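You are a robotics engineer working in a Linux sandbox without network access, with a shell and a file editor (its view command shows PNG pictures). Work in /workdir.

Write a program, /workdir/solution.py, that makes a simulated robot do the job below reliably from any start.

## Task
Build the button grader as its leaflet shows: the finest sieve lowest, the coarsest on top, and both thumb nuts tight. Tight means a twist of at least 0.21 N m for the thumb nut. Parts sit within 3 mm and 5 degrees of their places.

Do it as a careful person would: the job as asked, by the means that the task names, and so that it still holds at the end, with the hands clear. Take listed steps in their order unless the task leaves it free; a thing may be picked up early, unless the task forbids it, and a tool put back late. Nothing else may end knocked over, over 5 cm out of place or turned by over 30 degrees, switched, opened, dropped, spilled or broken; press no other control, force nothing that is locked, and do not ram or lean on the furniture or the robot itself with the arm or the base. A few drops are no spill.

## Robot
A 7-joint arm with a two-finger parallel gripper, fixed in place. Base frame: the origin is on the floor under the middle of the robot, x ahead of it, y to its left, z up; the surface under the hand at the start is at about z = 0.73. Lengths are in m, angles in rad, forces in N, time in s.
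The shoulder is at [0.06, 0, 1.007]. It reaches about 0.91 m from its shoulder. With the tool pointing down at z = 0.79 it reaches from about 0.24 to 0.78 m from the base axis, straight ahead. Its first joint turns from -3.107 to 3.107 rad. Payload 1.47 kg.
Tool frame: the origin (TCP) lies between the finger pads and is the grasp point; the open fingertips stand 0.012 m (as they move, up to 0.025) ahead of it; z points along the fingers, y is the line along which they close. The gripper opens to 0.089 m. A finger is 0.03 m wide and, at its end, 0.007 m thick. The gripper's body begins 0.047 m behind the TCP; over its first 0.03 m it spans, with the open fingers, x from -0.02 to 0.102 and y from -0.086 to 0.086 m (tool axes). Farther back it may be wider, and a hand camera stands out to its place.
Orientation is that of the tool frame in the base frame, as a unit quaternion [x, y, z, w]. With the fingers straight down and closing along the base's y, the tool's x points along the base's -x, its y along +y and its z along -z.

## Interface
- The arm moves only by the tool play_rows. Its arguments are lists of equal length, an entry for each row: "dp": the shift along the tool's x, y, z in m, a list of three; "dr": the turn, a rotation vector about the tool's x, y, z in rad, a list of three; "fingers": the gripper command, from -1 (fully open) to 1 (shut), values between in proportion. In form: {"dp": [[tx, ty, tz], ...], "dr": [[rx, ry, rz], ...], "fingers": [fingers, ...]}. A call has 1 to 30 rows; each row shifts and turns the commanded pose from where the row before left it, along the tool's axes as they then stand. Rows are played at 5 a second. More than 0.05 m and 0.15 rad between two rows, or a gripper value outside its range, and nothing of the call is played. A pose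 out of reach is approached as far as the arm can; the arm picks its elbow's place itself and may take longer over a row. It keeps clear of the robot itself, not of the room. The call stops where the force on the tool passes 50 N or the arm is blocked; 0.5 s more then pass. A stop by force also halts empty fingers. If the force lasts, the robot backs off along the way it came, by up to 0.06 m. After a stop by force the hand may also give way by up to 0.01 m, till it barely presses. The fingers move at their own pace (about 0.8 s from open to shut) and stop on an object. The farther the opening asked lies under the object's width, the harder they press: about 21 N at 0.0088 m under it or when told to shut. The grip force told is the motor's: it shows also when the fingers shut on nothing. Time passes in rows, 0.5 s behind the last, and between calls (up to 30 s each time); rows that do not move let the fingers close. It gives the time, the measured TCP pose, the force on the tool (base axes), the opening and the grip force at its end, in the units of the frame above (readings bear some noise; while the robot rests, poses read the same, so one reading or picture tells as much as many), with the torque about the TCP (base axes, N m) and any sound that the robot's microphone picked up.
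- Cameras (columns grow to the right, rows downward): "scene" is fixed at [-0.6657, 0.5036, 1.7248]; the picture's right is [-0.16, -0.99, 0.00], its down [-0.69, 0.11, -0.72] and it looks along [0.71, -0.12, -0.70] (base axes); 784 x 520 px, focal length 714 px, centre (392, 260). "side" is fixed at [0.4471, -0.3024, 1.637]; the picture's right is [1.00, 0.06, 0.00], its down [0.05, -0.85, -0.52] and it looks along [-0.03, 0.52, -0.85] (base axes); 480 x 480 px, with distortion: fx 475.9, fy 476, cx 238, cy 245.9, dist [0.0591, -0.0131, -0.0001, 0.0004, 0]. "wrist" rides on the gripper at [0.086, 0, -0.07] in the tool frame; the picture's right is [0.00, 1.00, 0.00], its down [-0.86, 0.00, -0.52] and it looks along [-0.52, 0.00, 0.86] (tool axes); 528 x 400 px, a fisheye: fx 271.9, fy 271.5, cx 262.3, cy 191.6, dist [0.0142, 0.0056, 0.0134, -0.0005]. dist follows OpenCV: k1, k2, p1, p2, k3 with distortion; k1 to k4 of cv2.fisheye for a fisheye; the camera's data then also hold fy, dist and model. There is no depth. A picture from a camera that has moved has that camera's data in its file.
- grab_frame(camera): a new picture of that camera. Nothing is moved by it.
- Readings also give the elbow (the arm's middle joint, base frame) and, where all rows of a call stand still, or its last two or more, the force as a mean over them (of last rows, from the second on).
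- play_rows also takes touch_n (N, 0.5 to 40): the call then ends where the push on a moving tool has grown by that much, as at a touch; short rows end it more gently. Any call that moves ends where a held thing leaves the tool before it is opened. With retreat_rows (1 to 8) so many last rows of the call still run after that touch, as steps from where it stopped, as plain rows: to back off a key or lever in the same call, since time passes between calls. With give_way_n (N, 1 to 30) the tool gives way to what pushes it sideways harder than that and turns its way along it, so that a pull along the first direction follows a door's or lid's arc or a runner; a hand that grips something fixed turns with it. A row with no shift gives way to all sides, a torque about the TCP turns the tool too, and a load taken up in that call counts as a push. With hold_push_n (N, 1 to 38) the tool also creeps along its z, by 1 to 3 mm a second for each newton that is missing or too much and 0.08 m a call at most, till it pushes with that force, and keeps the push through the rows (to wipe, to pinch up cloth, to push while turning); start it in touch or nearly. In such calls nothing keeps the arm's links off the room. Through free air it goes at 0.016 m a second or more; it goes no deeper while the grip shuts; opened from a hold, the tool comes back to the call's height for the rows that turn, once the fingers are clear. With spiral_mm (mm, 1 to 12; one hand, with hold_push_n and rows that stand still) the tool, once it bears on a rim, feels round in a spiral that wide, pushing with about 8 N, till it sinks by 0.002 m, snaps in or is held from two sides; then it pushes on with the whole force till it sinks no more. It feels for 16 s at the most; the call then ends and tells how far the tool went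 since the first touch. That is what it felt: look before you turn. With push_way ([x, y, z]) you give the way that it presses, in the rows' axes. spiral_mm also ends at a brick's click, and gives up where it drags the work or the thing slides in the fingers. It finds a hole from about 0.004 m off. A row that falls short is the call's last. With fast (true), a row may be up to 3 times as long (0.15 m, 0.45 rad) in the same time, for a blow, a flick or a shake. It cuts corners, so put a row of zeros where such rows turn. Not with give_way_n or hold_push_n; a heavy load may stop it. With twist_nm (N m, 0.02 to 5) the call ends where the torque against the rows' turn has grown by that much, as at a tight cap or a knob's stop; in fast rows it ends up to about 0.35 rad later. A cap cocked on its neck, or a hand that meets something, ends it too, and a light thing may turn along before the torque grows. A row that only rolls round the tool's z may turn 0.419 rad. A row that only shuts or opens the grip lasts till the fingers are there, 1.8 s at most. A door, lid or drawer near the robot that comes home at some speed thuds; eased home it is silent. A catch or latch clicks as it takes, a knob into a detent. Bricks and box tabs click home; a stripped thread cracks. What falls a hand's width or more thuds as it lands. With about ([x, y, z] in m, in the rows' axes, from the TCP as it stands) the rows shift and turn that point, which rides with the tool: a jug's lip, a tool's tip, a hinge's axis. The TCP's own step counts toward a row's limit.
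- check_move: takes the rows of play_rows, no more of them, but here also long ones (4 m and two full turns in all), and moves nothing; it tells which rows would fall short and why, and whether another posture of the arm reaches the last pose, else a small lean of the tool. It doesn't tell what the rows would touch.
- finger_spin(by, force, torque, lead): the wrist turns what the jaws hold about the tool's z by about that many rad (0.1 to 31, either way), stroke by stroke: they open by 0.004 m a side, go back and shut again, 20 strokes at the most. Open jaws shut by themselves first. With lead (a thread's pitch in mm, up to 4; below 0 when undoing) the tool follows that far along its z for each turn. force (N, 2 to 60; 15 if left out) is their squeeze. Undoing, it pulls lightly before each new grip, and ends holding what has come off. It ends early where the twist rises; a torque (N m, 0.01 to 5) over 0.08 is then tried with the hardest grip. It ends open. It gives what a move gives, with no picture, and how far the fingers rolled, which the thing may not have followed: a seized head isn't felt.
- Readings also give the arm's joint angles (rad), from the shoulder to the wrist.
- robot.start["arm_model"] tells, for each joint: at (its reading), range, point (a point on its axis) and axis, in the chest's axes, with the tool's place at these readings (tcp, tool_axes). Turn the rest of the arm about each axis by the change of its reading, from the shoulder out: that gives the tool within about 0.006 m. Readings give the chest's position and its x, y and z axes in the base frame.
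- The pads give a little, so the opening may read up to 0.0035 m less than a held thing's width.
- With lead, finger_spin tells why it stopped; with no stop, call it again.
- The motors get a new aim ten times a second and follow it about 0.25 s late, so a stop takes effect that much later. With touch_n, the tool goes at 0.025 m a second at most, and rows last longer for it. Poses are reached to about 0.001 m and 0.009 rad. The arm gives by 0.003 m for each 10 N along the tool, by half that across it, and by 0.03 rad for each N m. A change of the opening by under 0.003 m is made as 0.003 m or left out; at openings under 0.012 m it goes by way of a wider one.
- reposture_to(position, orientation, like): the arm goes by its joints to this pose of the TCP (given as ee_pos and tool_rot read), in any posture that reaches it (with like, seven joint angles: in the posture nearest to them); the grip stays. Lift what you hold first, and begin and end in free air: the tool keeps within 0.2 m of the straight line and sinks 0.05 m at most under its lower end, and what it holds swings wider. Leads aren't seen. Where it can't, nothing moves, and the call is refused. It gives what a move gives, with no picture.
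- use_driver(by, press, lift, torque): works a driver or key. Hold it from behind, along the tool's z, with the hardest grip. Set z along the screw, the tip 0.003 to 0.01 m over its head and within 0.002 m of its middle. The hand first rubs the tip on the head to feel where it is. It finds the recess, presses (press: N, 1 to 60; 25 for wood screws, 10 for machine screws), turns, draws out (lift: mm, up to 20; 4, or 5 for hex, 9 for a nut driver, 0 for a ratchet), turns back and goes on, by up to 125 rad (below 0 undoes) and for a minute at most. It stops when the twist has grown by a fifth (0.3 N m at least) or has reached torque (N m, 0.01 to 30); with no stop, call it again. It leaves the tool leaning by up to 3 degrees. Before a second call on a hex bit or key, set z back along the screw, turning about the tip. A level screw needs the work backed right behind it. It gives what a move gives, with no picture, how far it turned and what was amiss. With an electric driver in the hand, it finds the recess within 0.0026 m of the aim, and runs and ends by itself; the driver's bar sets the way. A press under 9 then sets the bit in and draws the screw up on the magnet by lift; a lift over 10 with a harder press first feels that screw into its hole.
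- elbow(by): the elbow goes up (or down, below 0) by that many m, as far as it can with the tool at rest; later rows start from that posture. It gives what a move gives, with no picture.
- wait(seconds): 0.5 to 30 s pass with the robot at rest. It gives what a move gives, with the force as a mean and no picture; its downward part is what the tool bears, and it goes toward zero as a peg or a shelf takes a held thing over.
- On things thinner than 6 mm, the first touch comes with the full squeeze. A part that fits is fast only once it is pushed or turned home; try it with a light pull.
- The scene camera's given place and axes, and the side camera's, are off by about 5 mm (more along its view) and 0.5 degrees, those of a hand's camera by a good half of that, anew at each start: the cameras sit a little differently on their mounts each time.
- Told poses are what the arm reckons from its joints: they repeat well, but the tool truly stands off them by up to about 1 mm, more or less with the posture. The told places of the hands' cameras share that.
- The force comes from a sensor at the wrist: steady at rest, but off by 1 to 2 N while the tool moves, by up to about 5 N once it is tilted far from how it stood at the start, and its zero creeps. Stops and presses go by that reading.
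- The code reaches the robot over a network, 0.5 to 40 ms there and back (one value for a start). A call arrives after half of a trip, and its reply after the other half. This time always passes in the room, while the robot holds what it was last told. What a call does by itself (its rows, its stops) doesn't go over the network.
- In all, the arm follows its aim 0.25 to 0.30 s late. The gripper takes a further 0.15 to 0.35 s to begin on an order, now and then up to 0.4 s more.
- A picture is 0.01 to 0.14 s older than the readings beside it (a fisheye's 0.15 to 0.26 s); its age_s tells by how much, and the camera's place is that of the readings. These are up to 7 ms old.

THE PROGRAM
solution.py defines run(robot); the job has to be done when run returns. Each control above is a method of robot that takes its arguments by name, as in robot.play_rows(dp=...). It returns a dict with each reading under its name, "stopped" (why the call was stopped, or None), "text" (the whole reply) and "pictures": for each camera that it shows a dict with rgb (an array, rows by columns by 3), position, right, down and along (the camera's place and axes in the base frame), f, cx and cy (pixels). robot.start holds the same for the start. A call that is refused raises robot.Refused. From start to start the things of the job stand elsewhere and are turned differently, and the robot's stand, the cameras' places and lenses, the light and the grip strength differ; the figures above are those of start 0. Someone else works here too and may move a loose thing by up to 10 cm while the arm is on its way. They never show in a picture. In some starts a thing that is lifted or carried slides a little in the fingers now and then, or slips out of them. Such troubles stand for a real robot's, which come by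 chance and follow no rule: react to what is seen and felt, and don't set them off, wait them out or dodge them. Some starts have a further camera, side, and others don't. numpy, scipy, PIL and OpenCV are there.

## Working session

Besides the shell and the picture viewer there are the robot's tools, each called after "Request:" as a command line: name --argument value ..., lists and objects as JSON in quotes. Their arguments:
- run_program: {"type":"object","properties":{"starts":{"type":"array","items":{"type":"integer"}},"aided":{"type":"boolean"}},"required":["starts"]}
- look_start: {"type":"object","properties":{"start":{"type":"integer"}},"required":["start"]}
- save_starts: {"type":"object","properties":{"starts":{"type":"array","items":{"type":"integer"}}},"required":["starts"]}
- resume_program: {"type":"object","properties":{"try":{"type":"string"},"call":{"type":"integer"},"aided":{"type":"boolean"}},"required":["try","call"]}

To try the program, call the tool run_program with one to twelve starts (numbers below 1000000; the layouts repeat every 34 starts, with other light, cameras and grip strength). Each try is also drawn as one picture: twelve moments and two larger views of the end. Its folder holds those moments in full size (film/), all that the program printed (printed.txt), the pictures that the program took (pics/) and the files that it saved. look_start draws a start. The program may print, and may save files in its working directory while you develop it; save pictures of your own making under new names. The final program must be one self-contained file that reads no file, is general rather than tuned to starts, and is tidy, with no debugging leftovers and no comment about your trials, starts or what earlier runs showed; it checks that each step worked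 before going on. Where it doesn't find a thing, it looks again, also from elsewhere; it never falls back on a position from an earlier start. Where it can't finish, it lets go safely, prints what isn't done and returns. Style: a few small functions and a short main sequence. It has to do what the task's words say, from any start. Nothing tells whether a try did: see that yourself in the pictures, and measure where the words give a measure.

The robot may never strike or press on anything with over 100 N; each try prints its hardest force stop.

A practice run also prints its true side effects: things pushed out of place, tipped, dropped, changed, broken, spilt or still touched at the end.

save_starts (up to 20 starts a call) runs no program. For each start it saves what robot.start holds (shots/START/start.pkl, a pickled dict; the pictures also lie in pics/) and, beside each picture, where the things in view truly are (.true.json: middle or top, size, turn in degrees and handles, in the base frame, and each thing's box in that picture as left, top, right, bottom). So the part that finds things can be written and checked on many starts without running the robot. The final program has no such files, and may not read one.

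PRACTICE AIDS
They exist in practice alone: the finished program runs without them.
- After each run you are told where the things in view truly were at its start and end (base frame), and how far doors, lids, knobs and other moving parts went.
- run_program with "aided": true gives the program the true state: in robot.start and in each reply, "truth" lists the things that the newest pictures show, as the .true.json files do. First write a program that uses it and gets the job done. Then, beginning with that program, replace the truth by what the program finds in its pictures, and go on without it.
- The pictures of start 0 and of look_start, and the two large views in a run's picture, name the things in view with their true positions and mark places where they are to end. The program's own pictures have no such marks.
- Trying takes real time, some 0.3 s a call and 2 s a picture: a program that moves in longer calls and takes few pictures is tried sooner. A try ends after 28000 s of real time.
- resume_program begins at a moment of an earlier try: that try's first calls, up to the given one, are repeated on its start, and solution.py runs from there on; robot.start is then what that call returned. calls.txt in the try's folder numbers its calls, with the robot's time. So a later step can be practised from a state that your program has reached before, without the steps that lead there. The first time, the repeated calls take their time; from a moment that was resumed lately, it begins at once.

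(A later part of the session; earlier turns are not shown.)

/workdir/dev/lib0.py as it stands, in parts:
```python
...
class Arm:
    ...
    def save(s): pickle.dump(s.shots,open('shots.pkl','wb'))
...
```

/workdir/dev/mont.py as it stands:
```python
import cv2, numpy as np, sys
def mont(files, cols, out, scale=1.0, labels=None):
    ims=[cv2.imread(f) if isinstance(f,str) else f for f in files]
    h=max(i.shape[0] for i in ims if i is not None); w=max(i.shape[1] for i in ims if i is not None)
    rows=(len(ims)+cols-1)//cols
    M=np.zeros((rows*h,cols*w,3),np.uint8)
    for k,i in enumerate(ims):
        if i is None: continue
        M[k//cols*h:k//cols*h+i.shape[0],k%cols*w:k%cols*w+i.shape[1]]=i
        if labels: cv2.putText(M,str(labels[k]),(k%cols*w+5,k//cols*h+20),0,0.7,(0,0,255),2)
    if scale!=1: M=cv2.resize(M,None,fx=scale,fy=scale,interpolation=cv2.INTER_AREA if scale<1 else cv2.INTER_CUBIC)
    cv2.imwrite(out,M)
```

View /workdir/dev/a.png

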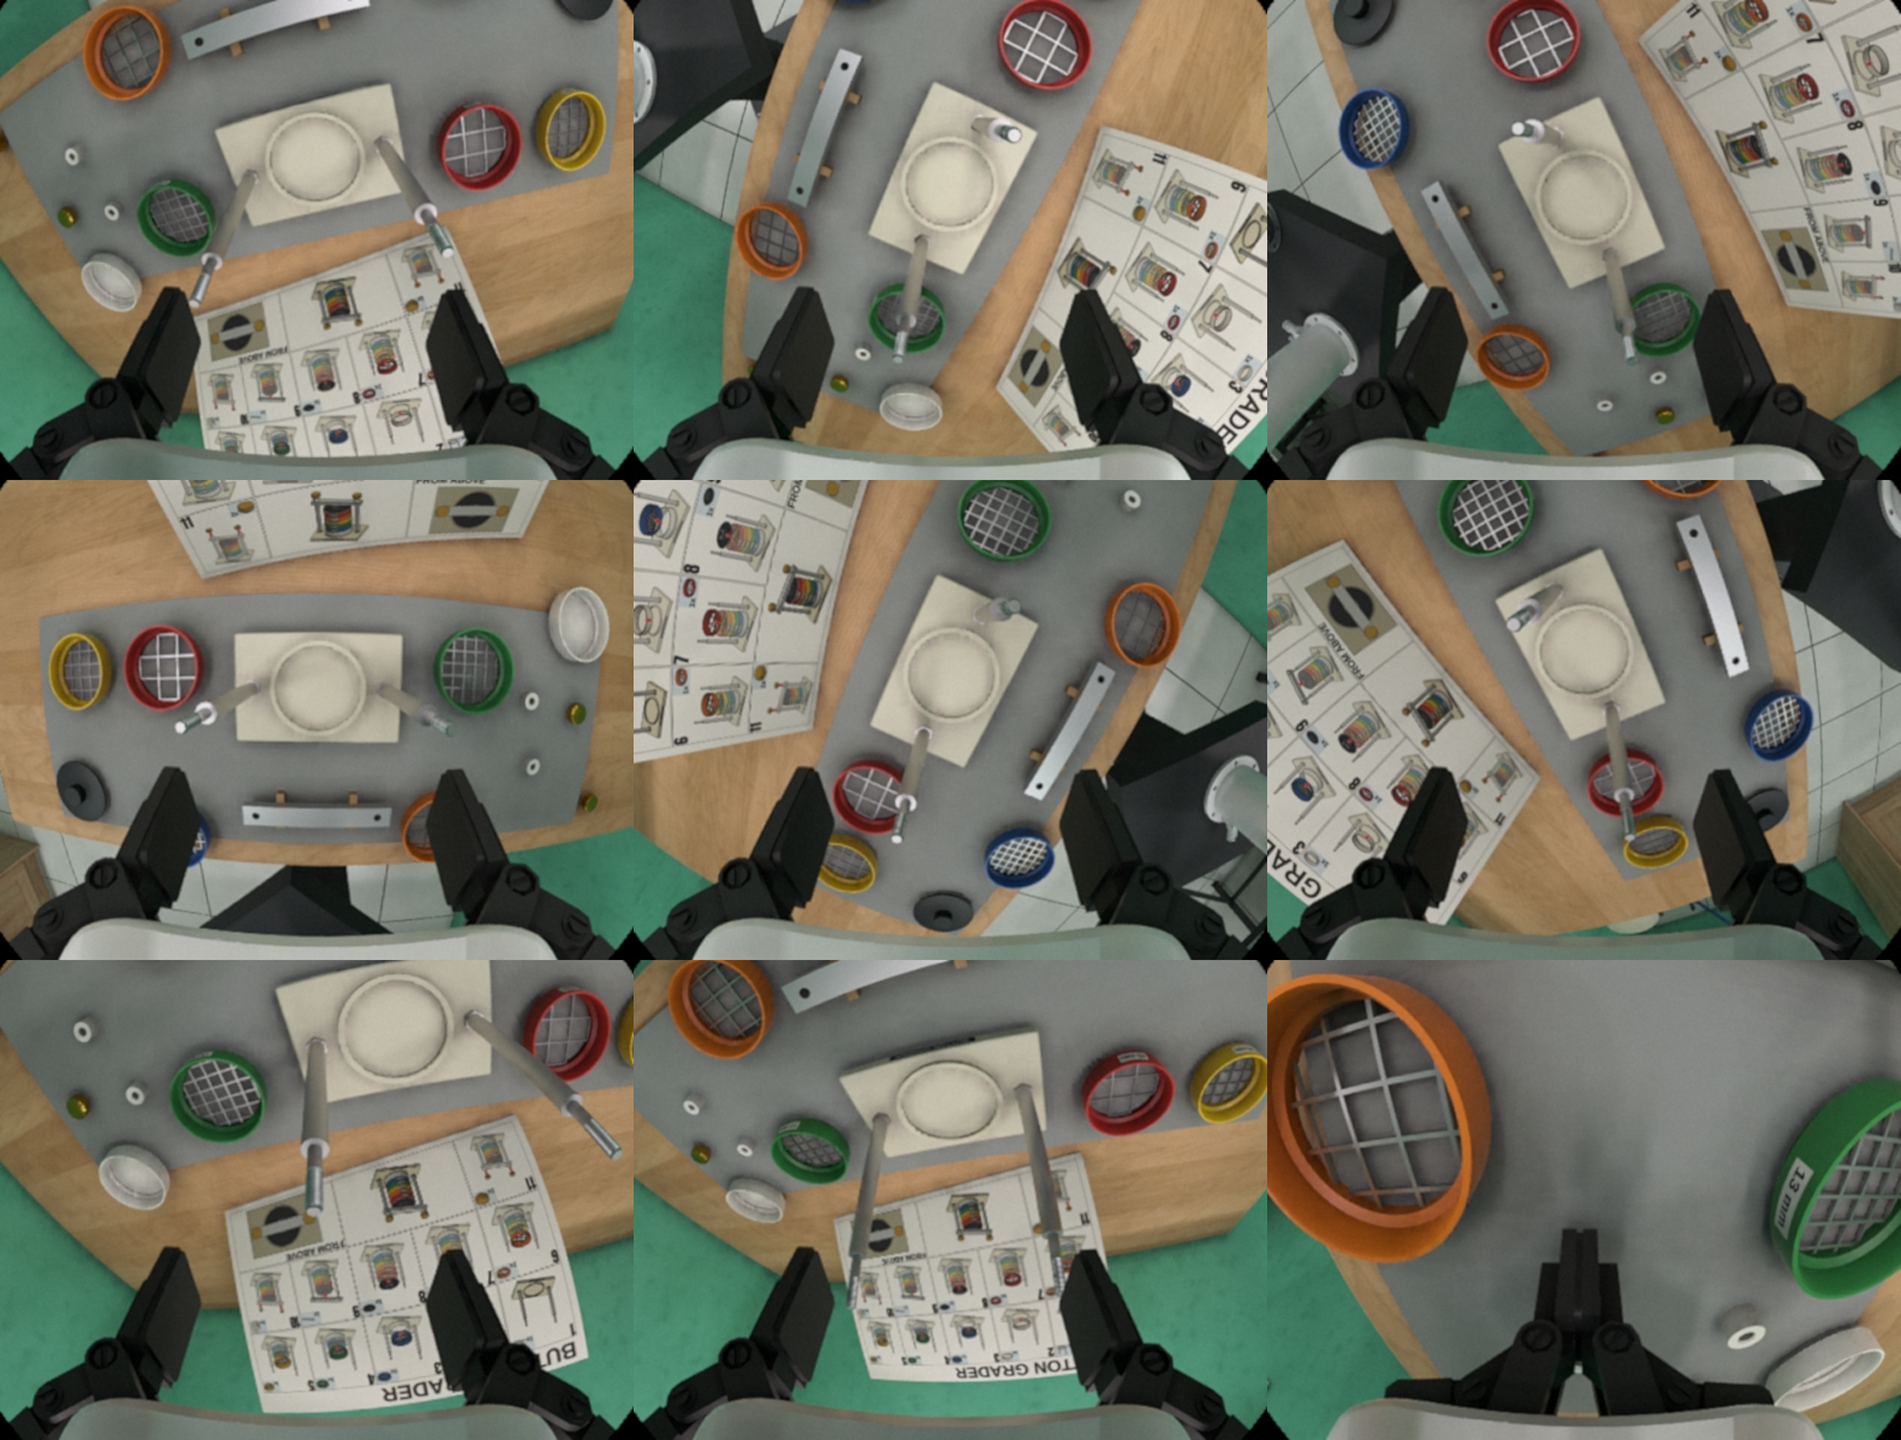

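```bash
cd /workdir/dev; cat > geo.py <<'E'
import numpy as np, cv2, pickle
from scipy.spatial.transform import Rotation as Rot
from scipy.optimize import least_squares
np.set_printoptions(suppress=True,linewidth=200,precision=3)
class View:
    def __init__(s,pic):
        s.pic=pic; s.rgb=pic['rgb'].astype(np.float32)
        s.axes=Rot.from_matrix(np.column_stack([pic['right'],pic['down'],pic['along']])).as_matrix(); s.origin=np.array(pic['position'])
    def pose(s,fix): return s.origin+s.axes@fix[:3], s.axes@Rot.from_rotvec(fix[3:6]).as_matrix()
    def project(s,P,fix):
        c,R=s.pose(fix); X=(P-c)@R; r=np.hypot(X[...,0],X[...,1])+1e-12; t=np.arctan2(r,X[...,2]); k=s.pic['dist']
        d=t*(1+k[0]*t**2+k[1]*t**4+k[2]*t**6+k[3]*t**8)/r
        return np.stack([s.pic['f']*d*X[...,0]+s.pic['cx'],s.pic['fy']*d*X[...,1]+s.pic['cy']],-1)
    def ray(s,uv,fix):
        c,R=s.pose(fix); uv=np.array(uv,float); x=(uv[...,0]-s.pic['cx'])/s.pic['f']; y=(uv[...,1]-s.pic['cy'])/s.pic['fy']; d=np.hypot(x,y)+1e-12; t=d.copy(); k=s.pic['dist']
        for _ in range(10): t=d/(1+k[0]*t**2+k[1]*t**4+k[2]*t**6+k[3]*t**8)
        return c,np.stack([np.sin(t)*x/d,np.sin(t)*y/d,np.cos(t)],-1)@R.T
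def sample(img,uv): return cv2.remap(img,uv[...,0].astype(np.float32),uv[...,1].astype(np.float32),cv2.INTER_CUBIC,borderMode=cv2.BORDER_REPLICATE)
def find(v,uv,n,L):
    s=np.arange(-L-1,L+1.01,0.25)
    p=sample(v.rgb,uv[:,None]+n[:,None]*s[None,:,None])
    g=np.linalg.norm(p[:,4:]-p[:,:-4],axis=2); s=s[2:-2]
    pk=(g[:,1:-1]>=g[:,:-2])&(g[:,1:-1]>g[:,2:])
    i=np.argmax(pk*g[:,1:-1]*np.exp(-0.5*(s[1:-1]/L)**2),1)+1; k=np.arange(len(i))
    a,b,c=g[k,i-1],g[k,i],g[k,i+1]
    return s[i]+0.25*0.5*(a-c)/np.minimum(a-2*b+c,-1e-6), b*pk[k,i-1]
def grippermask(uv,w=0.0887):
    u,v=uv[:,0],uv[:,1]
    return (u>3)&(u<524)&(v>3)&(v<360)&~((v>232)&(((u>90)&(u<175))|((u>348)&(u<435))))&~((v>300)&((u<175)|(u>348)))&(np.hypot(u-262,v-192)<300)
def circle(c,r,z,n=72):
    a=np.arange(n)*2*np.pi/n; return np.stack([c[0]+r*np.cos(a),c[1]+r*np.sin(a),np.full(n,z)],1),np.stack([-np.sin(a),np.cos(a),0*a],1)
def line(a,b,n=20):
    a=np.array(a,float);b=np.array(b,float); t=np.linspace(.06,.94,n)[:,None]; return a+(b-a)*t,np.tile((b-a)/np.linalg.norm(b-a),(n,1))
def load(run): return [View(s['pictures']['wrist']) for s in pickle.load(open(f'/workdir/runs/{run}/shots.pkl','rb'))]
E
cat > g1.py <<'E'
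from geo import *
from mont import mont
V=load('003_start0')+load('004_start0')[:8]
init=dict(f0=0,f1=0,f2=0,f3=0,f4=0,f5=0,zp=751,bx=388.9,by=388.9,zb=765,wb=13,lb=90,hx=75,hr=4.6,ro=50,zr=767,px=95,py=62.5,cr=11,ch=4.6,zc=755,c1x=526,c1y=110,c2x=577,c2y=187,ox=375,oy=150,blx=112,bly=385,ri=47.5,bary=-155,barx=0)
names=list(init); x=np.array([init[k] for k in names],float)
ex=np.array([1,-1,0])/2**.5; ey=np.array([1,1,0])/2**.5; ez=np.array([0,0,1.])
def curves(x,vi):
    p={k:a/1000 for k,a in zip(names,x)}; o=np.array([p['bx'],p['by'],0]); C=[]
    W=lambda a,b,z:o+ex*a+ey*b+ez*z
    cam=V[vi].origin
    def rect(cx,cy,a,b,z):
        q=[W(cx-a,cy-b,z),W(cx+a,cy-b,z),W(cx+a,cy+b,z),W(cx-a,cy+b,z)]
        return [line(q[i],q[(i+1)%4]) for i in range(4)]
    C+=rect(0,0,p['px'],p['py'],p['zp'])+rect(p['barx'],p['bary'],p['lb'],p['wb'],p['zb'])
    for s in(-1,1): C.append(circle(W(p['barx']+s*p['hx'],p['bary'],0),p['hr'],p['zb'],16))
    for c in [W(.185,.025,0),W(-.185,.025,0),W(-.32,.025,0),(p['ox'],p['oy']),(p['blx'],p['bly'])]:
        P,T=circle(c,p['ro'],p['zr']); d=(cam-np.array([c[0],c[1],0]))[:2]; far=((P[:,:2]-c[:2])@(cam[:2]-P[:,:2]).T).diagonal()<0
        if vi not in cache.setdefault(round(c[0],2),{}): cache[round(c[0],2)][vi]=far
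        far=cache[round(c[0],2)][vi]
        C.append((P[far],T[far]))
        P,T=circle(c,p['ri'],p['zr']); C.append((P[~far],T[~far]))
    for c in [(p['c1x'],p['c1y']),(p['c2x'],p['c2y'])]:
        C.append(circle(c,p['cr'],p['zc'],30)); C.append(circle(c,p['ch'],p['zc'],16))
    return np.vstack([c[0] for c in C]),np.vstack([c[1] for c in C])
cache={}
for L in [6,5,4,3,2,2,1.5,1.5]:
    obs=[]
    for i,v in enumerate(V):
        P,T=curves(x,i); uv=v.project(P,x[:6]/1000); t=v.project(P+T*1e-4,x[:6]/1000)-uv; t/=np.linalg.norm(t,axis=1)[:,None]; n=t[:,::-1]*[1,-1]
        d,g=find(v,uv,n,L); ok=grippermask(uv)&(g>5)
        obs.append((ok,(uv+n*d[:,None])[ok],n[ok]))
    def res(x):
        r=[((V[i].project(curves(x,i)[0][ok],x[:6]/1000)-q)*n).sum(1) for i,(ok,q,n) in enumerate(obs)]
        return np.concatenate(r+[(x[[names.index('bx'),names.index('by')]]-388.9)*0.5])
    s=least_squares(res,x,loss='cauchy',f_scale=max(0.3,L/5),max_nfev=8); x=s.x
    print(L,np.median(abs(s.fun)),len(s.fun))
print({k:round(float(a),2) for k,a in zip(names,x)})
print([round(float(np.median(abs(((V[i].project(curves(x,i)[0][ok],x[:6]/1000)-q)*n).sum(1)))),2) for i,(ok,q,n) in enumerate(obs)])
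np.save('fix0.npy',x[:6]/1000)
E
time python3 g1.py
```

```text
6 0.451119873998092 5353
5 0.4135041031850587 5356
4 0.38873054073600943 5353
3 0.3612989695830591 5347
2 0.3396954228208884 5328
2 0.3399599710287229 5331
1.5 0.31558700768763526 5311
1.5 0.3003311994263573 5311
{'f0': 1.35, 'f1': -0.05, 'f2': 0.38, 'f3': -3.29, 'f4': -7.99, 'f5': -2.18, 'zp': 752.99, 'bx': 389.24, 'by': 388.42, 'zb': 764.84, 'wb': 13.31, 'lb': 90.33, 'hx': 74.01, 'hr': 4.02, 'ro': 47.89, 'zr': 766.34, 'px': 94.66, 'py': 62.24, 'cr': 11.27, 'ch': 4.2, 'zc': 754.62, 'c1x': 526.26, 'c1y': 109.77, 'c2x': 577.23, 'c2y': 186.01, 'ox': 374.84, 'oy': 149.2, 'blx': 111.89, 'bly': 385.02, 'ri': 47.45, 'bary': -155.04, 'barx': -0.4}
[0.22, nan, 0.28, 0.37, 0.86, 0.8, 0.25, 0.63, 0.38, 0.32, 0.62, 0.31, 0.2, 0.26, 0.27, 0.25, 0.3, 0.25, 0.34]
numpy/_core/fromnumeric.py:3860: RuntimeWarning: Mean of empty slice.
  return _methods._mean(a, axis=axis, dtype=dtype,
numpy/_core/_methods.py:144: RuntimeWarning: invalid value encountered in scalar divide
  ret = ret.dtype.type(ret / rcount)

real	0m22.986s
user	0m28.308s
sys	0m0.196s
```

```bash
cd /workdir/dev; cat > g2.py <<'E'
from geo import *
from mont import mont
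V=load('003_start0')+load('004_start0'); fix=np.load('fix0.npy')
def ortho(v,c,ea,eb,ha,hb,res=0.0002,grid=10):
    a=np.arange(-ha,ha,res); b=np.arange(hb,-hb,-res)
    P=np.array(c)+a[None,:,None]*np.array(ea)+b[:,None,None]*np.array(eb)
    im=np.clip(sample(v.rgb,v.project(P,fix))*1.3,0,255).astype(np.uint8)[:,:,::-1].copy()
    for k in range(-20,21):
        x=int(round((k*grid/1000+ha)/res)); y=int(round((hb-k*grid/1000)/res))
        for kk in range(-20,21):
            cv2.circle(im,(x,int(round((hb-kk*grid/1000)/res))),1,(0,0,255) if k and kk else (255,255,0),-1)
    return im
X,Y,Z=np.eye(3)
ex=np.array([1,-1,0])/2**.5; ey=np.array([1,1,0])/2**.5
if __name__=='__main__':
  ims=[ortho(V[9],[.112,.385,.767],X,Y,.06,.06),ortho(V[6],[.709,.206,.767],X,Y,.06,.06),ortho(V[14],[.3889,.3889,.757],ex,ey,.06,.06),
  ortho(V[10],[.025,.532,.767],X,Y,.06,.06),ortho(V[10],[.025,.532,.749],X,Y,.06,.06),ortho(V[17],np.array([.3889,.3889,.91])+ex*.075,ex,Z,.06,.06)]
  mont(ims,3,'a.png')
E
python3 g2.py
```

```text
(no output)
```

View /workdir/dev/a.png

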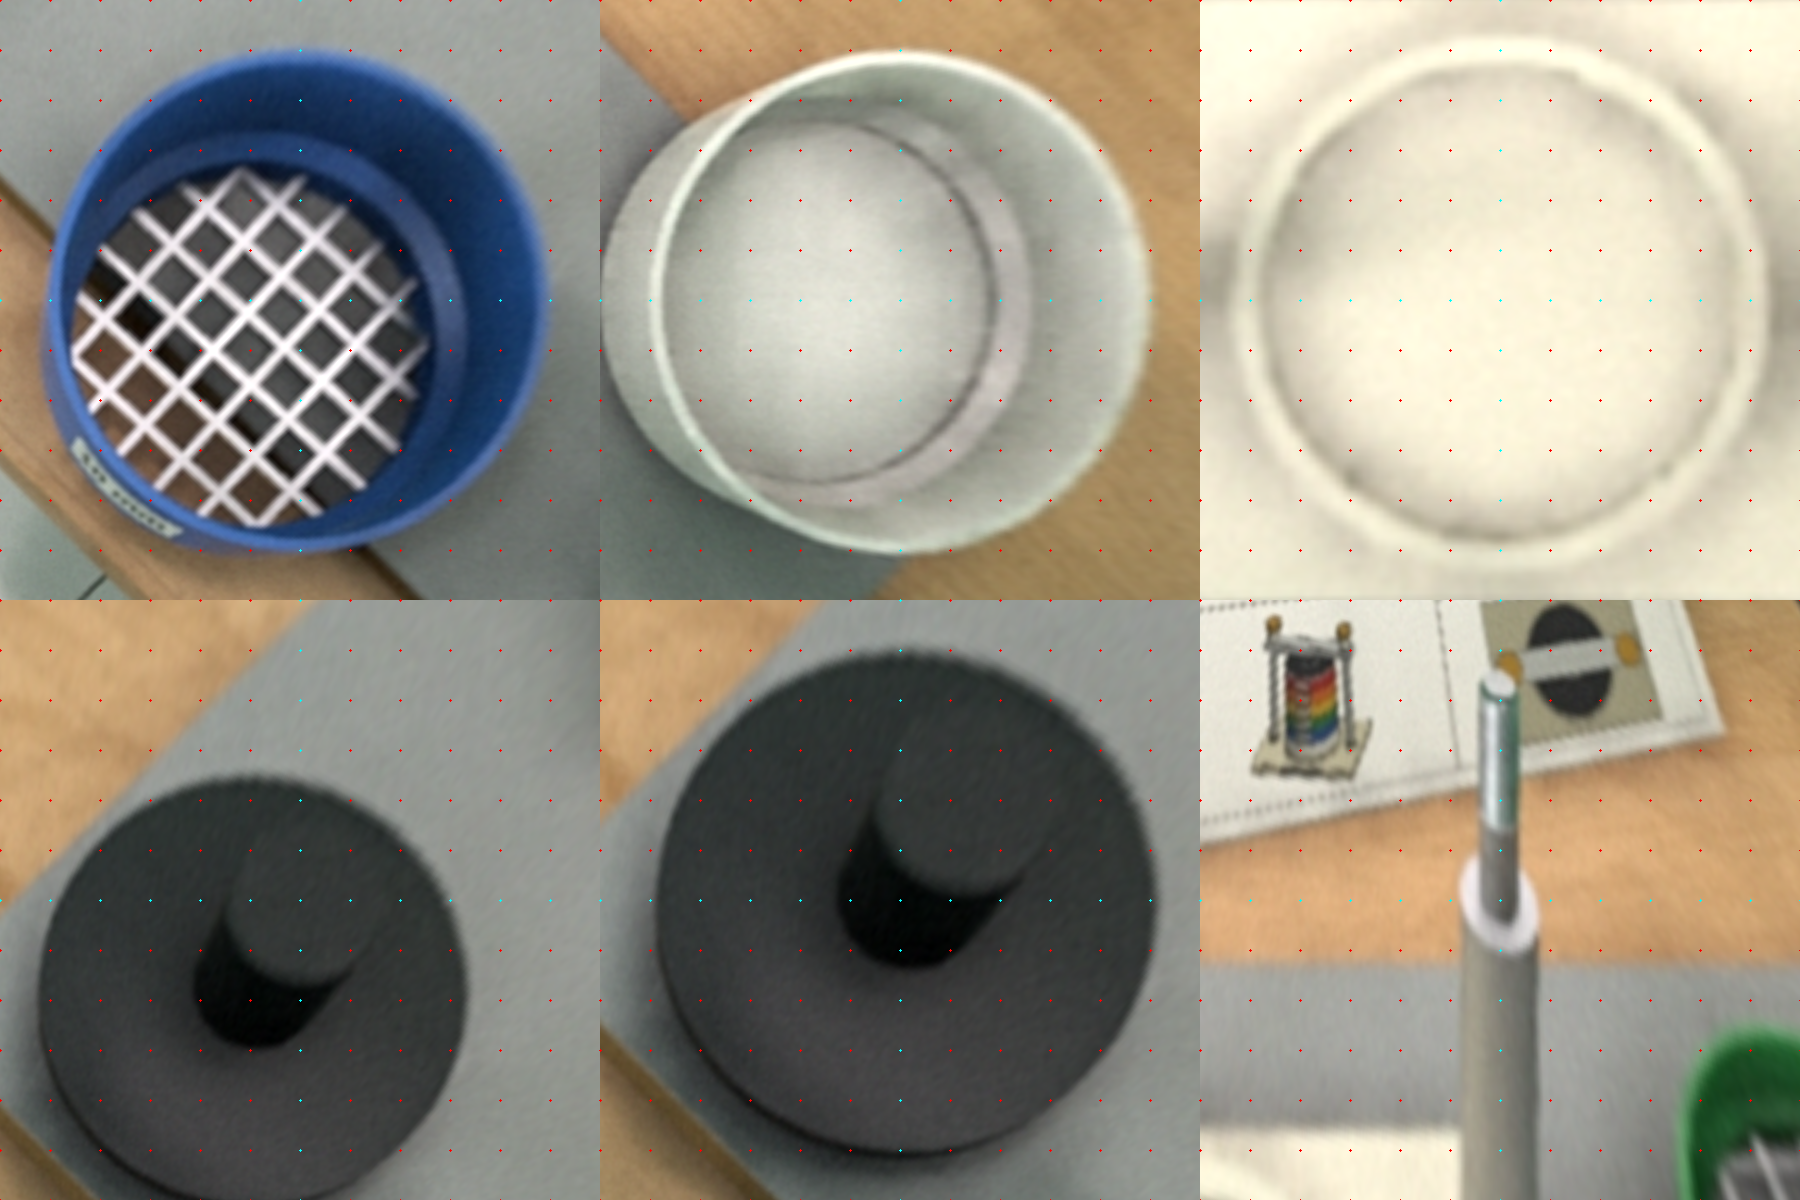

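```bash
cd /workdir/dev; python3 - <<'E'
s=open('g1.py').read()
s=s.replace(".T).diagonal()<0",".T).diagonal()<-0.0").replace("C.append((P[far],T[far]))","C.append((P[far],T[far]))")
s=s.replace("barx=0)","barx=0,sx=74,sr=4,pr=8,zs=909,zt=953,rb=47.5,zrb=757)")
s=s.replace("    return np.vstack([c[0]","""    for sg in(-1,1):
        c=W(sg*p['sx'],0,0); d=c[:2]-cam[:2]; d/=np.linalg.norm(d); t=np.array([-d[1],d[0],0])
        if vi>=11:
          for k in(-1,1):
            C.append(line(c+t*k*p['sr']+ez*.92,c+t*k*p['sr']+ez*.95,12)); C.append(line(c+t*k*p['pr']+ez*.80,c+t*k*p['pr']+ez*.9,20))
          C.append(circle(c,p['pr'],p['zs'],20)); C.append(circle(c,p['sr'],p['zt'],12))
    C.append(circle(o,p['rb'],p['zrb']))
    return np.vstack([c[0]""")
s=s.replace("zp=751","zp=753").replace("hx=75,hr=4.6","hx=74,hr=4.2").replace("[6,5,4,3,2,2,1.5,1.5]","[2,2,1.5,1.5,1.2,1.2]").replace("names=list(init); x=np.array([init[k] for k in names],float)","names=list(init); x=np.array([init[k] for k in names],float); x[:6]=np.load('fix0.npy')*1000")
open('g1b.py','w').write(s)
E
python3 g1b.py 2>/dev/null
```

```text
2 0.33145222607111663 7466
2 0.29548834312892697 7491
1.5 0.2698274234133847 7430
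1.5 0.26037445601411696 7404
1.2 0.2501832606947207 7281
1.2 0.24836522602241837 7260
{'f0': 1.8, 'f1': -0.71, 'f2': 0.8, 'f3': -4.38, 'f4': -8.8, 'f5': -3.25, 'zp': 752.62, 'bx': 389.24, 'by': 388.64, 'zb': 764.19, 'wb': 13.32, 'lb': 90.5, 'hx': 74.01, 'hr': 3.89, 'ro': 47.35, 'zr': 767.07, 'px': 94.65, 'py': 62.23, 'cr': 11.23, 'ch': 4.2, 'zc': 754.36, 'c1x': 526.25, 'c1y': 110.07, 'c2x': 577.22, 'c2y': 186.31, 'ox': 374.85, 'oy': 149.66, 'blx': 111.09, 'bly': 384.62, 'ri': 47.16, 'bary': -155.16, 'barx': -0.1, 'sx': 73.92, 'sr': 3.94, 'pr': 7.49, 'zs': 910.11, 'zt': 951.93, 'rb': 47.93, 'zrb': 758.62}
[0.3, nan, 0.32, 0.4, 0.69, 0.48, 0.14, 0.63, 0.57, 0.22, 0.4, 0.19, 0.17, 0.21, 0.22, 0.29, 0.24, 0.22, 0.22]
```

```bash
cd /workdir/dev; cat > g3.py <<'E'
from g2 import *
B=np.array([.3889,.3889,.767])
ims=[ortho(V[14],B+ex*.185+ey*.025,X,Y,.06,.06,.0003),ortho(V[14],B-ex*.185+ey*.025,X,Y,.06,.06,.0003),ortho(V[11],B-ex*.32+ey*.025,X,Y,.06,.06,.0003),ortho(V[3],[.375,.15,.767],X,Y,.06,.06,.0003)]
mont(ims,4,'a.png')
E
python3 g3.py; grep -n "'ro'" g1b.py
```

```text
17:        P,T=circle(c,p['ro'],p['zr']); d=(cam-np.array([c[0],c[1],0]))[:2]; far=((P[:,:2]-c[:2])@(cam[:2]-P[:,:2]).T).diagonal()<-0.0
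```

View /workdir/dev/a.png

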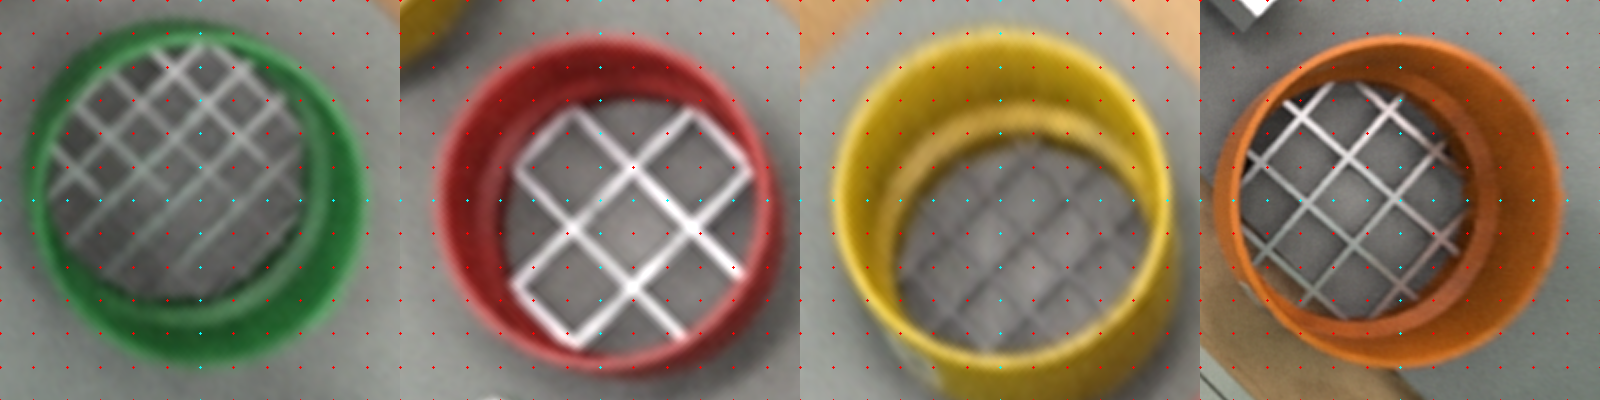

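```bash
cd /workdir; cat > dev/lib1.py <<'E'
import numpy as np, cv2, time, pickle
from scipy.spatial.transform import Rotation as Rot
np.set_printoptions(suppress=True,linewidth=200)
Z=np.array([0,0,1.]); d2r=np.radians
def turn(v): return Rot.from_rotvec(v).as_matrix()
def tool(yaw, lean=0.0): return turn(Z*yaw)@np.diag([-1.,1,-1])@turn([0,-lean,0])
def wrap(a): return (a+np.pi)%(2*np.pi)-np.pi
def azim(p): return np.arctan2(p[1],p[0]-0.06)
def split(R):
    ax=np.cross(-Z,R[:,2]); s=np.linalg.norm(ax); t=ax/max(s,1e-9)*np.arctan2(s,-R[2,2]); U=turn(-t)@R
    return np.arctan2(-U[1,0],-U[0,0]),t
def tip(w): return np.interp(w,[0,.0085,.018,.031,.044,.067,.0887],[.024,.0247,.025,.0245,.0234,.0192,.012])
KNOWN={'stopped','text','time_s','ee_pos','tool_rot','ft_force','moment','width','grasp_force','joint angles','elbow','chest position','chest axes','truth','pictures',"joints allow a turn about the tool's z of"}
class Arm:
    def __init__(s,robot):
        s.r=robot; s.last=robot.start; s.f=-1.0 if s.last['grasp_force']<3 and s.last['width']>0.08 else 1.0 if s.last['grasp_force']>3 else 1-s.last['width']/0.0444; s.sync(); s.shots=[]
    def meas(s): return np.array(s.last['ee_pos'],float),Rot.from_quat(s.last['tool_rot']).as_matrix()
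    def sync(s): s.p,s.R=s.meas()
    def log(s,tag):
        m,M=s.meas()
        print(tag,m.round(4),'err',np.round((m-s.p)*1000,1),np.round(np.degrees(Rot.from_matrix(s.R.T@M).as_rotvec()),1),'F',s.last['ft_force'],'M',s.last['moment'],'w',s.last['width'],s.last['grasp_force'],'t',s.last['time_s'],s.last['stopped'] or '',{k:v for k,v in s.last.items() if k not in KNOWN and not k.startswith('stopped')} or '')
    def play(s,poses,tag='go',**k):
        for i in range(0,len(poses),30):
            dp=[];dr=[]
            for p,R in poses[i:i+30]:
                dp.append((s.R.T@(p-s.p)).tolist()); dr.append(Rot.from_matrix(s.R.T@R).as_rotvec().tolist()); s.p,s.R=p,R
            s.last=s.r.play_rows(dp=dp,dr=dr,fingers=[s.f]*len(dp),**k)
            if s.last['stopped']: break
        s.log(tag)
        if s.last['stopped'] or 'hold_push_n' in k or 'give_way_n' in k: s.sync()
        return s.last
    def go(s,p,R=None,step=0.04,still=0,tag='go',**k):
        if R is None: R=s.R
        p=np.array(p,float)
        y0,t0=split(s.R); y1,t1=split(R)
        r0=wrap(y0-azim(s.p)+np.pi+s.last['joint angles'][6])-s.last['joint angles'][6]
        r1=wrap(y1-azim(p)+np.pi)
        dy=r1-r0+azim(p)-azim(s.p)
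        if abs(wrap(y1-y0))<0.05: dy=wrap(y1-y0)
        n=int(max(1,np.ceil(np.linalg.norm(p-s.p)/step),np.ceil((abs(dy)+np.linalg.norm(t1-t0))/0.14)))
        poses=[(s.p+(p-s.p)*u,turn(t0+(t1-t0)*u)@tool(y0+dy*u)) for u in np.arange(1,n+1)/n]
        return s.play(poses+poses[-1:]*still,tag,**k)
    def trim(s,n=2):
        for _ in range(n):
            p,R=s.p,s.R; s.sync(); s.go(p,R,still=1,tag='trim')
    def grip(s,w):
        s.f=float(np.clip(1-w/0.0444,-1,1)); return s.play([(s.p,s.R)]*3,'grip')
    def shot(s,cam='wrist',tag=''):
        g=s.r.grab_frame(camera=cam); g['tag']=tag; g['state']={k:v for k,v in s.last.items() if k not in('pictures','truth')}; s.shots.append(g); s.save(); return g
    def save(s): pickle.dump(s.shots,open('shots.pkl','wb'))
    def true(s,name,cam='scene'):
        g=s.r.grab_frame(camera=cam); t=[x for x in g['truth'] if x['name']==name]
        print('TRUE',name,[(x['centre'],x['yaw'],x['tilt']) for x in t]); return t
E
cat dev/lib1.py > solution.py; cat >> solution.py <<'E'
def run(robot):
    A=Arm(robot); T={x['name']:x for x in robot.start['truth']}
    B=np.array([0.3889,0.3889,0]); a=d2r(-45); ex=np.array([np.cos(a),np.sin(a),0]); ey=np.cross(Z,ex)
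    A.grip(0.025); A.go([0.4,0.25,1.02],tool(a))
    for k,name in enumerate(['catch pan','blue sieve','green sieve','yellow sieve','orange sieve','red sieve']):
        c=np.array(T[name]['centre'])*[1,1,0]; g=c-ey*0.0485
        R=tool(a) if c@ex<0.05 else tool(a+np.pi)
        A.go(A.p*[1,1,0]+Z*1.0); A.go(g+Z*(1.0 if k else 0.95),R); A.go(g+Z*0.83,still=1); A.shot(tag='pre')
        A.go(g+Z*(0.767-0.016+0.025),touch_n=5,step=0.01); A.grip(0); A.shot(tag='held0')
        A.go(g+Z*0.83,still=2); A.shot(tag='held'); A.true(name,'wrist')
        A.go(g+Z*(1.0 if k else 0.95)); q=B-ey*0.0485; A.go(q+Z*1.0)
        zs=0.753+0.022*k+0.028+0.009
        A.go(q+Z*(zs+0.02),still=2); A.shot(tag='over'); A.true(name,'wrist')
        A.go(q+Z*(zs-0.005),touch_n=4,step=0.003,tag='seat'); print('expected',zs)
        A.grip(0.025); A.go(A.p+Z*0.04,still=1); A.shot(tag='after'); A.true(name,'wrist')
    c=np.array(T['sieve cover']['centre'])*[1,1,0]; A.go(A.p*[1,1,0]+Z*1.0); A.grip(0.05)
    A.go(c+Z*1.0,tool(a)); A.go(c+Z*0.83,still=1); A.shot(tag='pre'); A.go(c+Z*(0.753+0.0245),touch_n=5,step=0.01); A.grip(0)
    A.go(c+Z*0.83,still=2); A.shot(tag='held'); A.go(c+Z*1.02); A.go(B+Z*1.02,tool(a-np.pi/2)); A.go(B+Z*0.945,still=2); A.shot(tag='over')
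    A.go(B+Z*0.915,touch_n=4,step=0.003,tag='seat'); A.grip(0.05); A.go(A.p+Z*0.08,still=1); A.shot(tag='after'); A.true('sieve cover','wrist')
    c=B-ey*0.155
    A.go(c+Z*1.0,tool(a)); A.go(c+Z*0.83,still=1); A.shot(tag='pre'); A.go(c+Z*(0.753+0.0248),touch_n=5,step=0.01); A.grip(0)
    A.go(c+Z*0.83,still=2); A.shot(tag='held'); A.go(c+Z*0.995); A.go(B+Z*0.995); A.go(B+Z*0.985,still=2); A.trim(); A.shot(tag='over'); A.true('clamp bar','wrist')
    A.go(B+Z*0.93,touch_n=4,step=0.003,tag='seat'); A.shot(tag='seat'); A.true('clamp bar','wrist')
E
```

```text
(no output)
```

Request:
run_program --starts '[0]' --aided true

```text
start 0: the program ran to its end; ended at 191 s after 157 calls; force stops 0; side effects: grader bar is still touched; picture: runs/006_start0/film.png
truly, at the start (base frame, m): catch pan middle [0.709, 0.206, 0.753], turned 129.0 degrees; blue sieve middle [0.112, 0.385, 0.753], turned -42.0 degrees; green sieve middle [0.537, 0.276, 0.753], turned -45.0 degrees; yellow sieve middle [0.18, 0.633, 0.753], turned -45.0 degrees; orange sieve middle [0.375, 0.15, 0.753], turned -41.0 degrees; red sieve middle [0.276, 0.537, 0.753], turned -45.0 degrees; sieve cover middle [0.025, 0.532, 0.753], turned 173.0 degrees; clamp bar middle [0.279, 0.279, 0.758], turned -45.0 degrees; spacer collar middle [0.526, 0.11, 0.747], turned -31.0 degrees; spacer collar middle [0.577, 0.187, 0.747], turned -44.0 degrees; thumb nut middle [0.629, 0.112, 0.749], turned -105.0 degrees; thumb nut middle [0.58, -0.05, 0.74], turned 28.0 degrees; grader base middle [0.389, 0.389, 0.846], turned -45.0 degrees; grader board middle [0.354, 0.354, 0.74], turned -45.0 degrees; button grader leaflet middle [0.61, 0.544, 0.863], turned -34.0 degrees
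truly, at the end (base frame, m): catch pan middle [0.383, 0.375, 0.769], turned 130.0 degrees; blue sieve middle [0.383, 0.374, 0.79], turned -42.0 degrees; green sieve middle [0.382, 0.374, 0.811], turned -43.0 degrees; yellow sieve middle [0.383, 0.375, 0.836], turned -45.0 degrees; orange sieve middle [0.383, 0.373, 0.857], turned -40.0 degrees; red sieve middle [0.385, 0.378, 0.882], turned -50.0 degrees; sieve cover middle [0.027, 0.528, 0.753], turned 154.0 degrees; clamp bar middle [0.389, 0.389, 0.96], turned -45.0 degrees; spacer collar middle [0.526, 0.11, 0.747], turned -31.0 degrees; spacer collar middle [0.577, 0.187, 0.747], turned -44.0 degrees; thumb nut middle [0.629, 0.112, 0.749], turned -105.0 degrees; thumb nut middle [0.58, -0.05, 0.74], turned 28.0 degrees; grader base middle [0.383, 0.375, 0.846], turned -53.0 degrees; grader board middle [0.354, 0.354, 0.74], turned -45.0 degrees; button grader leaflet middle [0.61, 0.544, 0.863], turned -34.0 degrees
-0.1  -0.  -86.5] F [0.3, 0.1, -0.2] M [0.01, 0.03, 0.01] w 0.0 15.7 t 165.1 stopped in row 1: the held thing left the tool; the commanded pose is now the measured one {'heard': 'thud'}
go [0.3894 0.3888 0.9448] err [ 0.5 -0.1 -0.2] [0.  0.1 0. ] F [0.1, 0.2, -0.2] M [-0.01, 0.01, 0.0] w 0.0 15.3 t 168.0  {'mean force': [0.7, 0.02, -0.24]}
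seat [0.3897 0.3889 0.9153] err [0.8 0.  0.3] [0.2 0.1 0. ] F [0.2, 0.4, 0.0] M [-0.04, 0.04, 0.01] w 0.0 15.8 t 170.6  
grip [0.3896 0.3888 0.9149] err [ 0.7 -0.1 -0.1] [0.2 0.1 0. ] F [0.2, 0.2, 0.1] M [-0.03, 0.05, 0.0] w 0.05 0.1 t 172.3  {'mean force': [0.16, 0.27, 0.05]}
go [0.389  0.3886 0.9949] err [ 0.1 -0.3 -0.1] [ 0. -0.  0.] F [-0.3, 0.4, 0.3] M [-0.04, -0.06, 0.02] w 0.05 0.0 t 173.4  
TRUE sieve cover [([0.027, 0.528, 0.753], 154.0, 0)]
go [0.28   0.2788 0.9997] err [ 0.7 -0.5 -0.3] [0.1 0.1 0. ] F [0.2, 0.6, -0.3] M [-0.06, 0.03, 0.01] w 0.05 0.1 t 175.0  
go [0.2798 0.2794 0.8304] err [0.5 0.1 0.4] [0.3 0.  0. ] F [0.2, 0.2, 0.1] M [0.0, 0.02, 0.0] w 0.05 0.0 t 176.8  
go [0.2794 0.2794 0.778 ] err [0.1 0.1 0.2] [0.3 0.  0. ] F [0.5, 0.1, 0.0] M [0.0, 0.06, 0.02] w 0.05 0.2 t 179.5  
grip [0.2797 0.2793 0.7779] err [0.4 0.  0.1] [0.3 0.  0. ] F [0.3, 0.1, 0.2] M [0.02, 0.07, 0.0] w 0.026 20.9 t 181.6  {'mean force': [0.33, 0.19, 0.13]}
go [0.2794 0.2794 0.8304] err [0.1 0.1 0.4] [0.  0.1 0.1] F [0.2, 0.3, -1.7] M [-0.03, 0.02, 0.01] w 0.026 20.5 t 182.9  {'mean force': [0.01, 0.06, -1.33]}
go [0.279  0.2786 0.9955] err [-0.3 -0.7  0.5] [0.  0.  0.1] F [0.1, 0.2, -2.1] M [-0.01, 0.0, 0.01] w 0.026 20.6 t 184.5  
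go [0.39   0.3888 0.9948] err [ 1.1 -0.1 -0.2] [0.  0.  0.1] F [0.4, 0.3, -2.4] M [-0.03, 0.05, 0.02] w 0.026 20.7 t 186.0  
go [0.3892 0.3892 0.9852] err [0.3 0.3 0.2] [0.  0.  0.1] F [0.1, 0.0, -1.4] M [0.02, 0.0, 0.02] w 0.026 21.6 t 187.2  {'mean force': [0.28, 0.03, -1.71]}
trim [0.3893 0.3892 0.9854] err [0.4 0.3 0.4] [0.  0.  0.1] F [0.2, -0.2, -1.4] M [0.05, 0.01, 0.02] w 0.026 20.7 t 188.1  
trim [0.389  0.3882 0.9847] err [ 0.1 -0.7 -0.3] [ 0.   0.  -0.4] F [0.0, 0.1, -1.8] M [0.0, -0.03, 0.01] w 0.026 20.7 t 189.0  
TRUE clamp bar [([0.389, 0.389, 0.965], -45.0, 0)]
seat [0.3894 0.3881 0.9796] err [ 0.5 -0.8 49.6] [ 0.   0.  -0.4] F [0.3, 0.4, -1.5] M [-0.04, 0.03, 0.0] w 0.026 20.7 t 190.5 stopped in row 4: the force on the tool changed by as much as was asked; the commanded pose now lies on the row's line, as far along as the tool got 
TRUE clamp bar [([0.389, 0.389, 0.96], -45.0, 1)]
```

```bash
cd /workdir; grep -E "^(seat|expected|TRUE|grip)|stopped" runs/006_start0/printed.txt | sed -E 's/the force on the tool changed.*/TOUCH/; s/\{.mean.*//' | cut -c1-190 | head -64
```

```text
grip [0.3877 0.2523 1.0703] err [ 0.   0.  -0.1] [ 0.   0.1 -0. ] F [-0.3, 0.0, 0.0] M [0.01, -0.04, 0.0] w 0.0245 0.1 t 2.0  
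grip [0.6746 0.172  0.7752] err [-0.1  0.3 -0.8] [ 0.   0.  -0.2] F [0.5, -0.2, -0.5] M [0.04, 0.08, 0.01] w 0.0055 19.8 t 15.4  
TRUE catch pan [([0.708, 0.207, 0.807], 130.0, 0)]
TRUE catch pan [([0.388, 0.389, 0.788], 129.0, 0)]
seat [0.3545 0.3562 0.7969] err [-0.1  1.6 11.9] [ 0.   0.  -0.1] F [-0.3, 0.1, 0.4] M [0.02, 0.03, 0.01] w 0.0055 19.9 t 26.6 stopped in row 7: TOUCH
expected 0.79
grip [0.3544 0.3553 0.797 ] err [-0.1 -0.9  0.1] [ 0.1 -0.   0.1] F [0.3, 0.0, -0.1] M [0.0, 0.04, 0.01] w 0.0248 0.1 t 28.4  
TRUE catch pan [([0.387, 0.388, 0.774], 129.0, 7)]
grip [0.078  0.3512 0.7763] err [0.3 0.5 0.3] [0.  0.1 0.3] F [0.5, -0.4, 0.1] M [0.07, 0.06, 0.0] w 0.0055 19.5 t 42.2  
TRUE blue sieve [([0.112, 0.384, 0.807], -43.0, 0)]
TRUE blue sieve [([0.39, 0.387, 0.809], -43.0, 0)]
seat [0.3554 0.3543 0.8242] err [ 0.8 -0.3 17.2] [-0.4 -0.2  0.2] F [0.6, 0.4, -0.2] M [-0.07, 0.07, 0.02] w 0.0055 19.5 t 50.9 stopped in row 5: TOUCH
expected 0.812
grip [0.3552 0.3539 0.8243] err [-0.2 -0.4  0.1] [0.4 0.3 0. ] F [0.6, 0.2, 0.1] M [-0.03, 0.09, 0.0] w 0.0248 0.0 t 52.6  
TRUE blue sieve [([0.387, 0.386, 0.795], -43.0, 7)]
grip [0.5025 0.2408 0.7754] err [-0.2 -0.9 -0.6] [-0.4 -0.4  0. ] F [0.3, 0.3, -0.4] M [-0.02, 0.04, 0.01] w 0.0055 20.2 t 66.5  
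TRUE green sieve [([0.536, 0.274, 0.807], -45.0, 0)]
TRUE green sieve [([0.388, 0.388, 0.831], -45.0, 0)]
seat [0.3552 0.3548 0.839 ] err [ 0.6  0.2 10. ] [-0.3 -0.4  0. ] F [0.2, 0.2, 0.3] M [-0.04, 0.06, 0.01] w 0.0055 19.6 t 74.8 stopped in row 8: TOUCH
expected 0.8340000000000001
grip [0.3551 0.3538 0.8388] err [-0.1 -1.  -0.2] [0. 0. 0.] F [0.3, -0.1, 0.1] M [0.03, 0.04, 0.0] w 0.0248 0.0 t 76.5  
TRUE green sieve [([0.386, 0.382, 0.816], -45.0, 7)]
grip [0.1453 0.5981 0.7747] err [-0.4 -0.6 -1.3] [ 0.1 -0.  -0.1] F [0.4, 0.2, 0.2] M [-0.02, 0.05, 0.01] w 0.0055 19.7 t 90.4  
TRUE yellow sieve [([0.179, 0.632, 0.807], -44.0, 0)]
TRUE yellow sieve [([0.388, 0.388, 0.854], -44.0, 0)]
seat [0.3545 0.354  0.8655] err [-0.1 -0.6 14.5] [ 0.   0.  -0.1] F [0.5, 0.0, 0.6] M [0.07, 0.0, 0.01] w 0.0055 20.0 t 99.4 stopped in row 6: TOUCH
expected 0.856
grip [0.3545 0.3542 0.8653] err [ 0.   0.2 -0.2] [0. 0. 0.] F [0.4, 0.0, 0.0] M [0.02, 0.05, 0.02] w 0.0248 0.0 t 101.0  
TRUE yellow sieve [([0.385, 0.379, 0.841], -45.0, 22)]
grip [0.3404 0.1147 0.7769] err [-0.3 -1.   0.9] [-0.2  0.1  0.3] F [0.4, 0.7, -0.2] M [-0.08, 0.02, 0.02] w 0.0055 19.6 t 114.7  
TRUE orange sieve [([0.375, 0.149, 0.807], -43.0, 0)]
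TRUE orange sieve [([0.389, 0.388, 0.875], -43.0, 0)]
seat [0.3557 0.3549 0.8893] err [ 1.1  0.3 16.3] [0.1 0.1 0.2] F [0.8, 0.4, 0.0] M [-0.02, 0.05, 0.0] w 0.0055 19.4 t 124.4 stopped in row 6: TOUCH
expected 0.878
grip [0.3545 0.3553 0.8891] err [-1.2  0.4 -0.2] [0. 0. 0.] F [0.4, 0.5, -0.2] M [-0.03, 0.05, 0.0] w 0.0248 0.1 t 126.2  
TRUE orange sieve [([0.385, 0.38, 0.863], -39.0, 29)]
grip [0.2404 0.5021 0.7752] err [-1.3 -0.6 -0.8] [ 0.4 -0.2 -0.2] F [0.4, 0.4, 0.1] M [-0.03, 0.02, 0.0] w 0.0055 19.9 t 139.6  
TRUE red sieve [([0.273, 0.536, 0.807], -44.0, 0)]
TRUE red sieve [([0.387, 0.388, 0.897], -44.0, 0)]
seat [0.3539 0.3555 0.9087] err [-0.7  0.9 13.7] [ 0.3  0.  -0.2] F [0.2, 0.4, -0.2] M [-0.04, 0.01, 0.0] w 0.0055 20.3 t 147.3 stopped in row 6: TOUCH
expected 0.9
grip [0.3536 0.3547 0.909 ] err [-0.3 -0.8  0.3] [0. 0. 0.] F [0.3, 0.5, -0.2] M [-0.05, 0.03, 0.01] w 0.0248 0.1 t 149.0  
TRUE red sieve [([0.384, 0.377, 0.882], -52.0, 19)]
grip [0.3534 0.3543 0.9995] err [-0.5 -1.2 -0.5] [-0.1 -0.1  0. ] F [0.2, 0.7, -0.2] M [-0.09, 0.03, 0.01] w 0.05 0.0 t 152.7  
grip [0.0251 0.5325 0.7774] err [ 0.1  0.5 -0.1] [ 0.1 -0.1  0.4] F [0.5, 0.6, -0.2] M [-0.06, 0.05, 0.01] w 0.0312 21.2 t 161.4  
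go [0.0378 0.5269 1.0197] err [-351.1  138.    -0.3] [ -0.1  -0.  -86.5] F [0.3, 0.1, -0.2] M [0.01, 0.03, 0.01] w 0.0 15.7 t 165.1 stopped in row 1: the held thing left the tool; the comman
seat [0.3897 0.3889 0.9153] err [0.8 0.  0.3] [0.2 0.1 0. ] F [0.2, 0.4, 0.0] M [-0.04, 0.04, 0.01] w 0.0 15.8 t 170.6  
grip [0.3896 0.3888 0.9149] err [ 0.7 -0.1 -0.1] [0.2 0.1 0. ] F [0.2, 0.2, 0.1] M [-0.03, 0.05, 0.0] w 0.05 0.1 t 172.3  
TRUE sieve cover [([0.027, 0.528, 0.753], 154.0, 0)]
grip [0.2797 0.2793 0.7779] err [0.4 0.  0.1] [0.3 0.  0. ] F [0.3, 0.1, 0.2] M [0.02, 0.07, 0.0] w 0.026 20.9 t 181.6  
TRUE clamp bar [([0.389, 0.389, 0.965], -45.0, 0)]
seat [0.3894 0.3881 0.9796] err [ 0.5 -0.8 49.6] [ 0.   0.  -0.4] F [0.3, 0.4, -1.5] M [-0.04, 0.03, 0.0] w 0.026 20.7 t 190.5 stopped in row 4: TOUCH
TRUE clamp bar [([0.389, 0.389, 0.96], -45.0, 1)]
```

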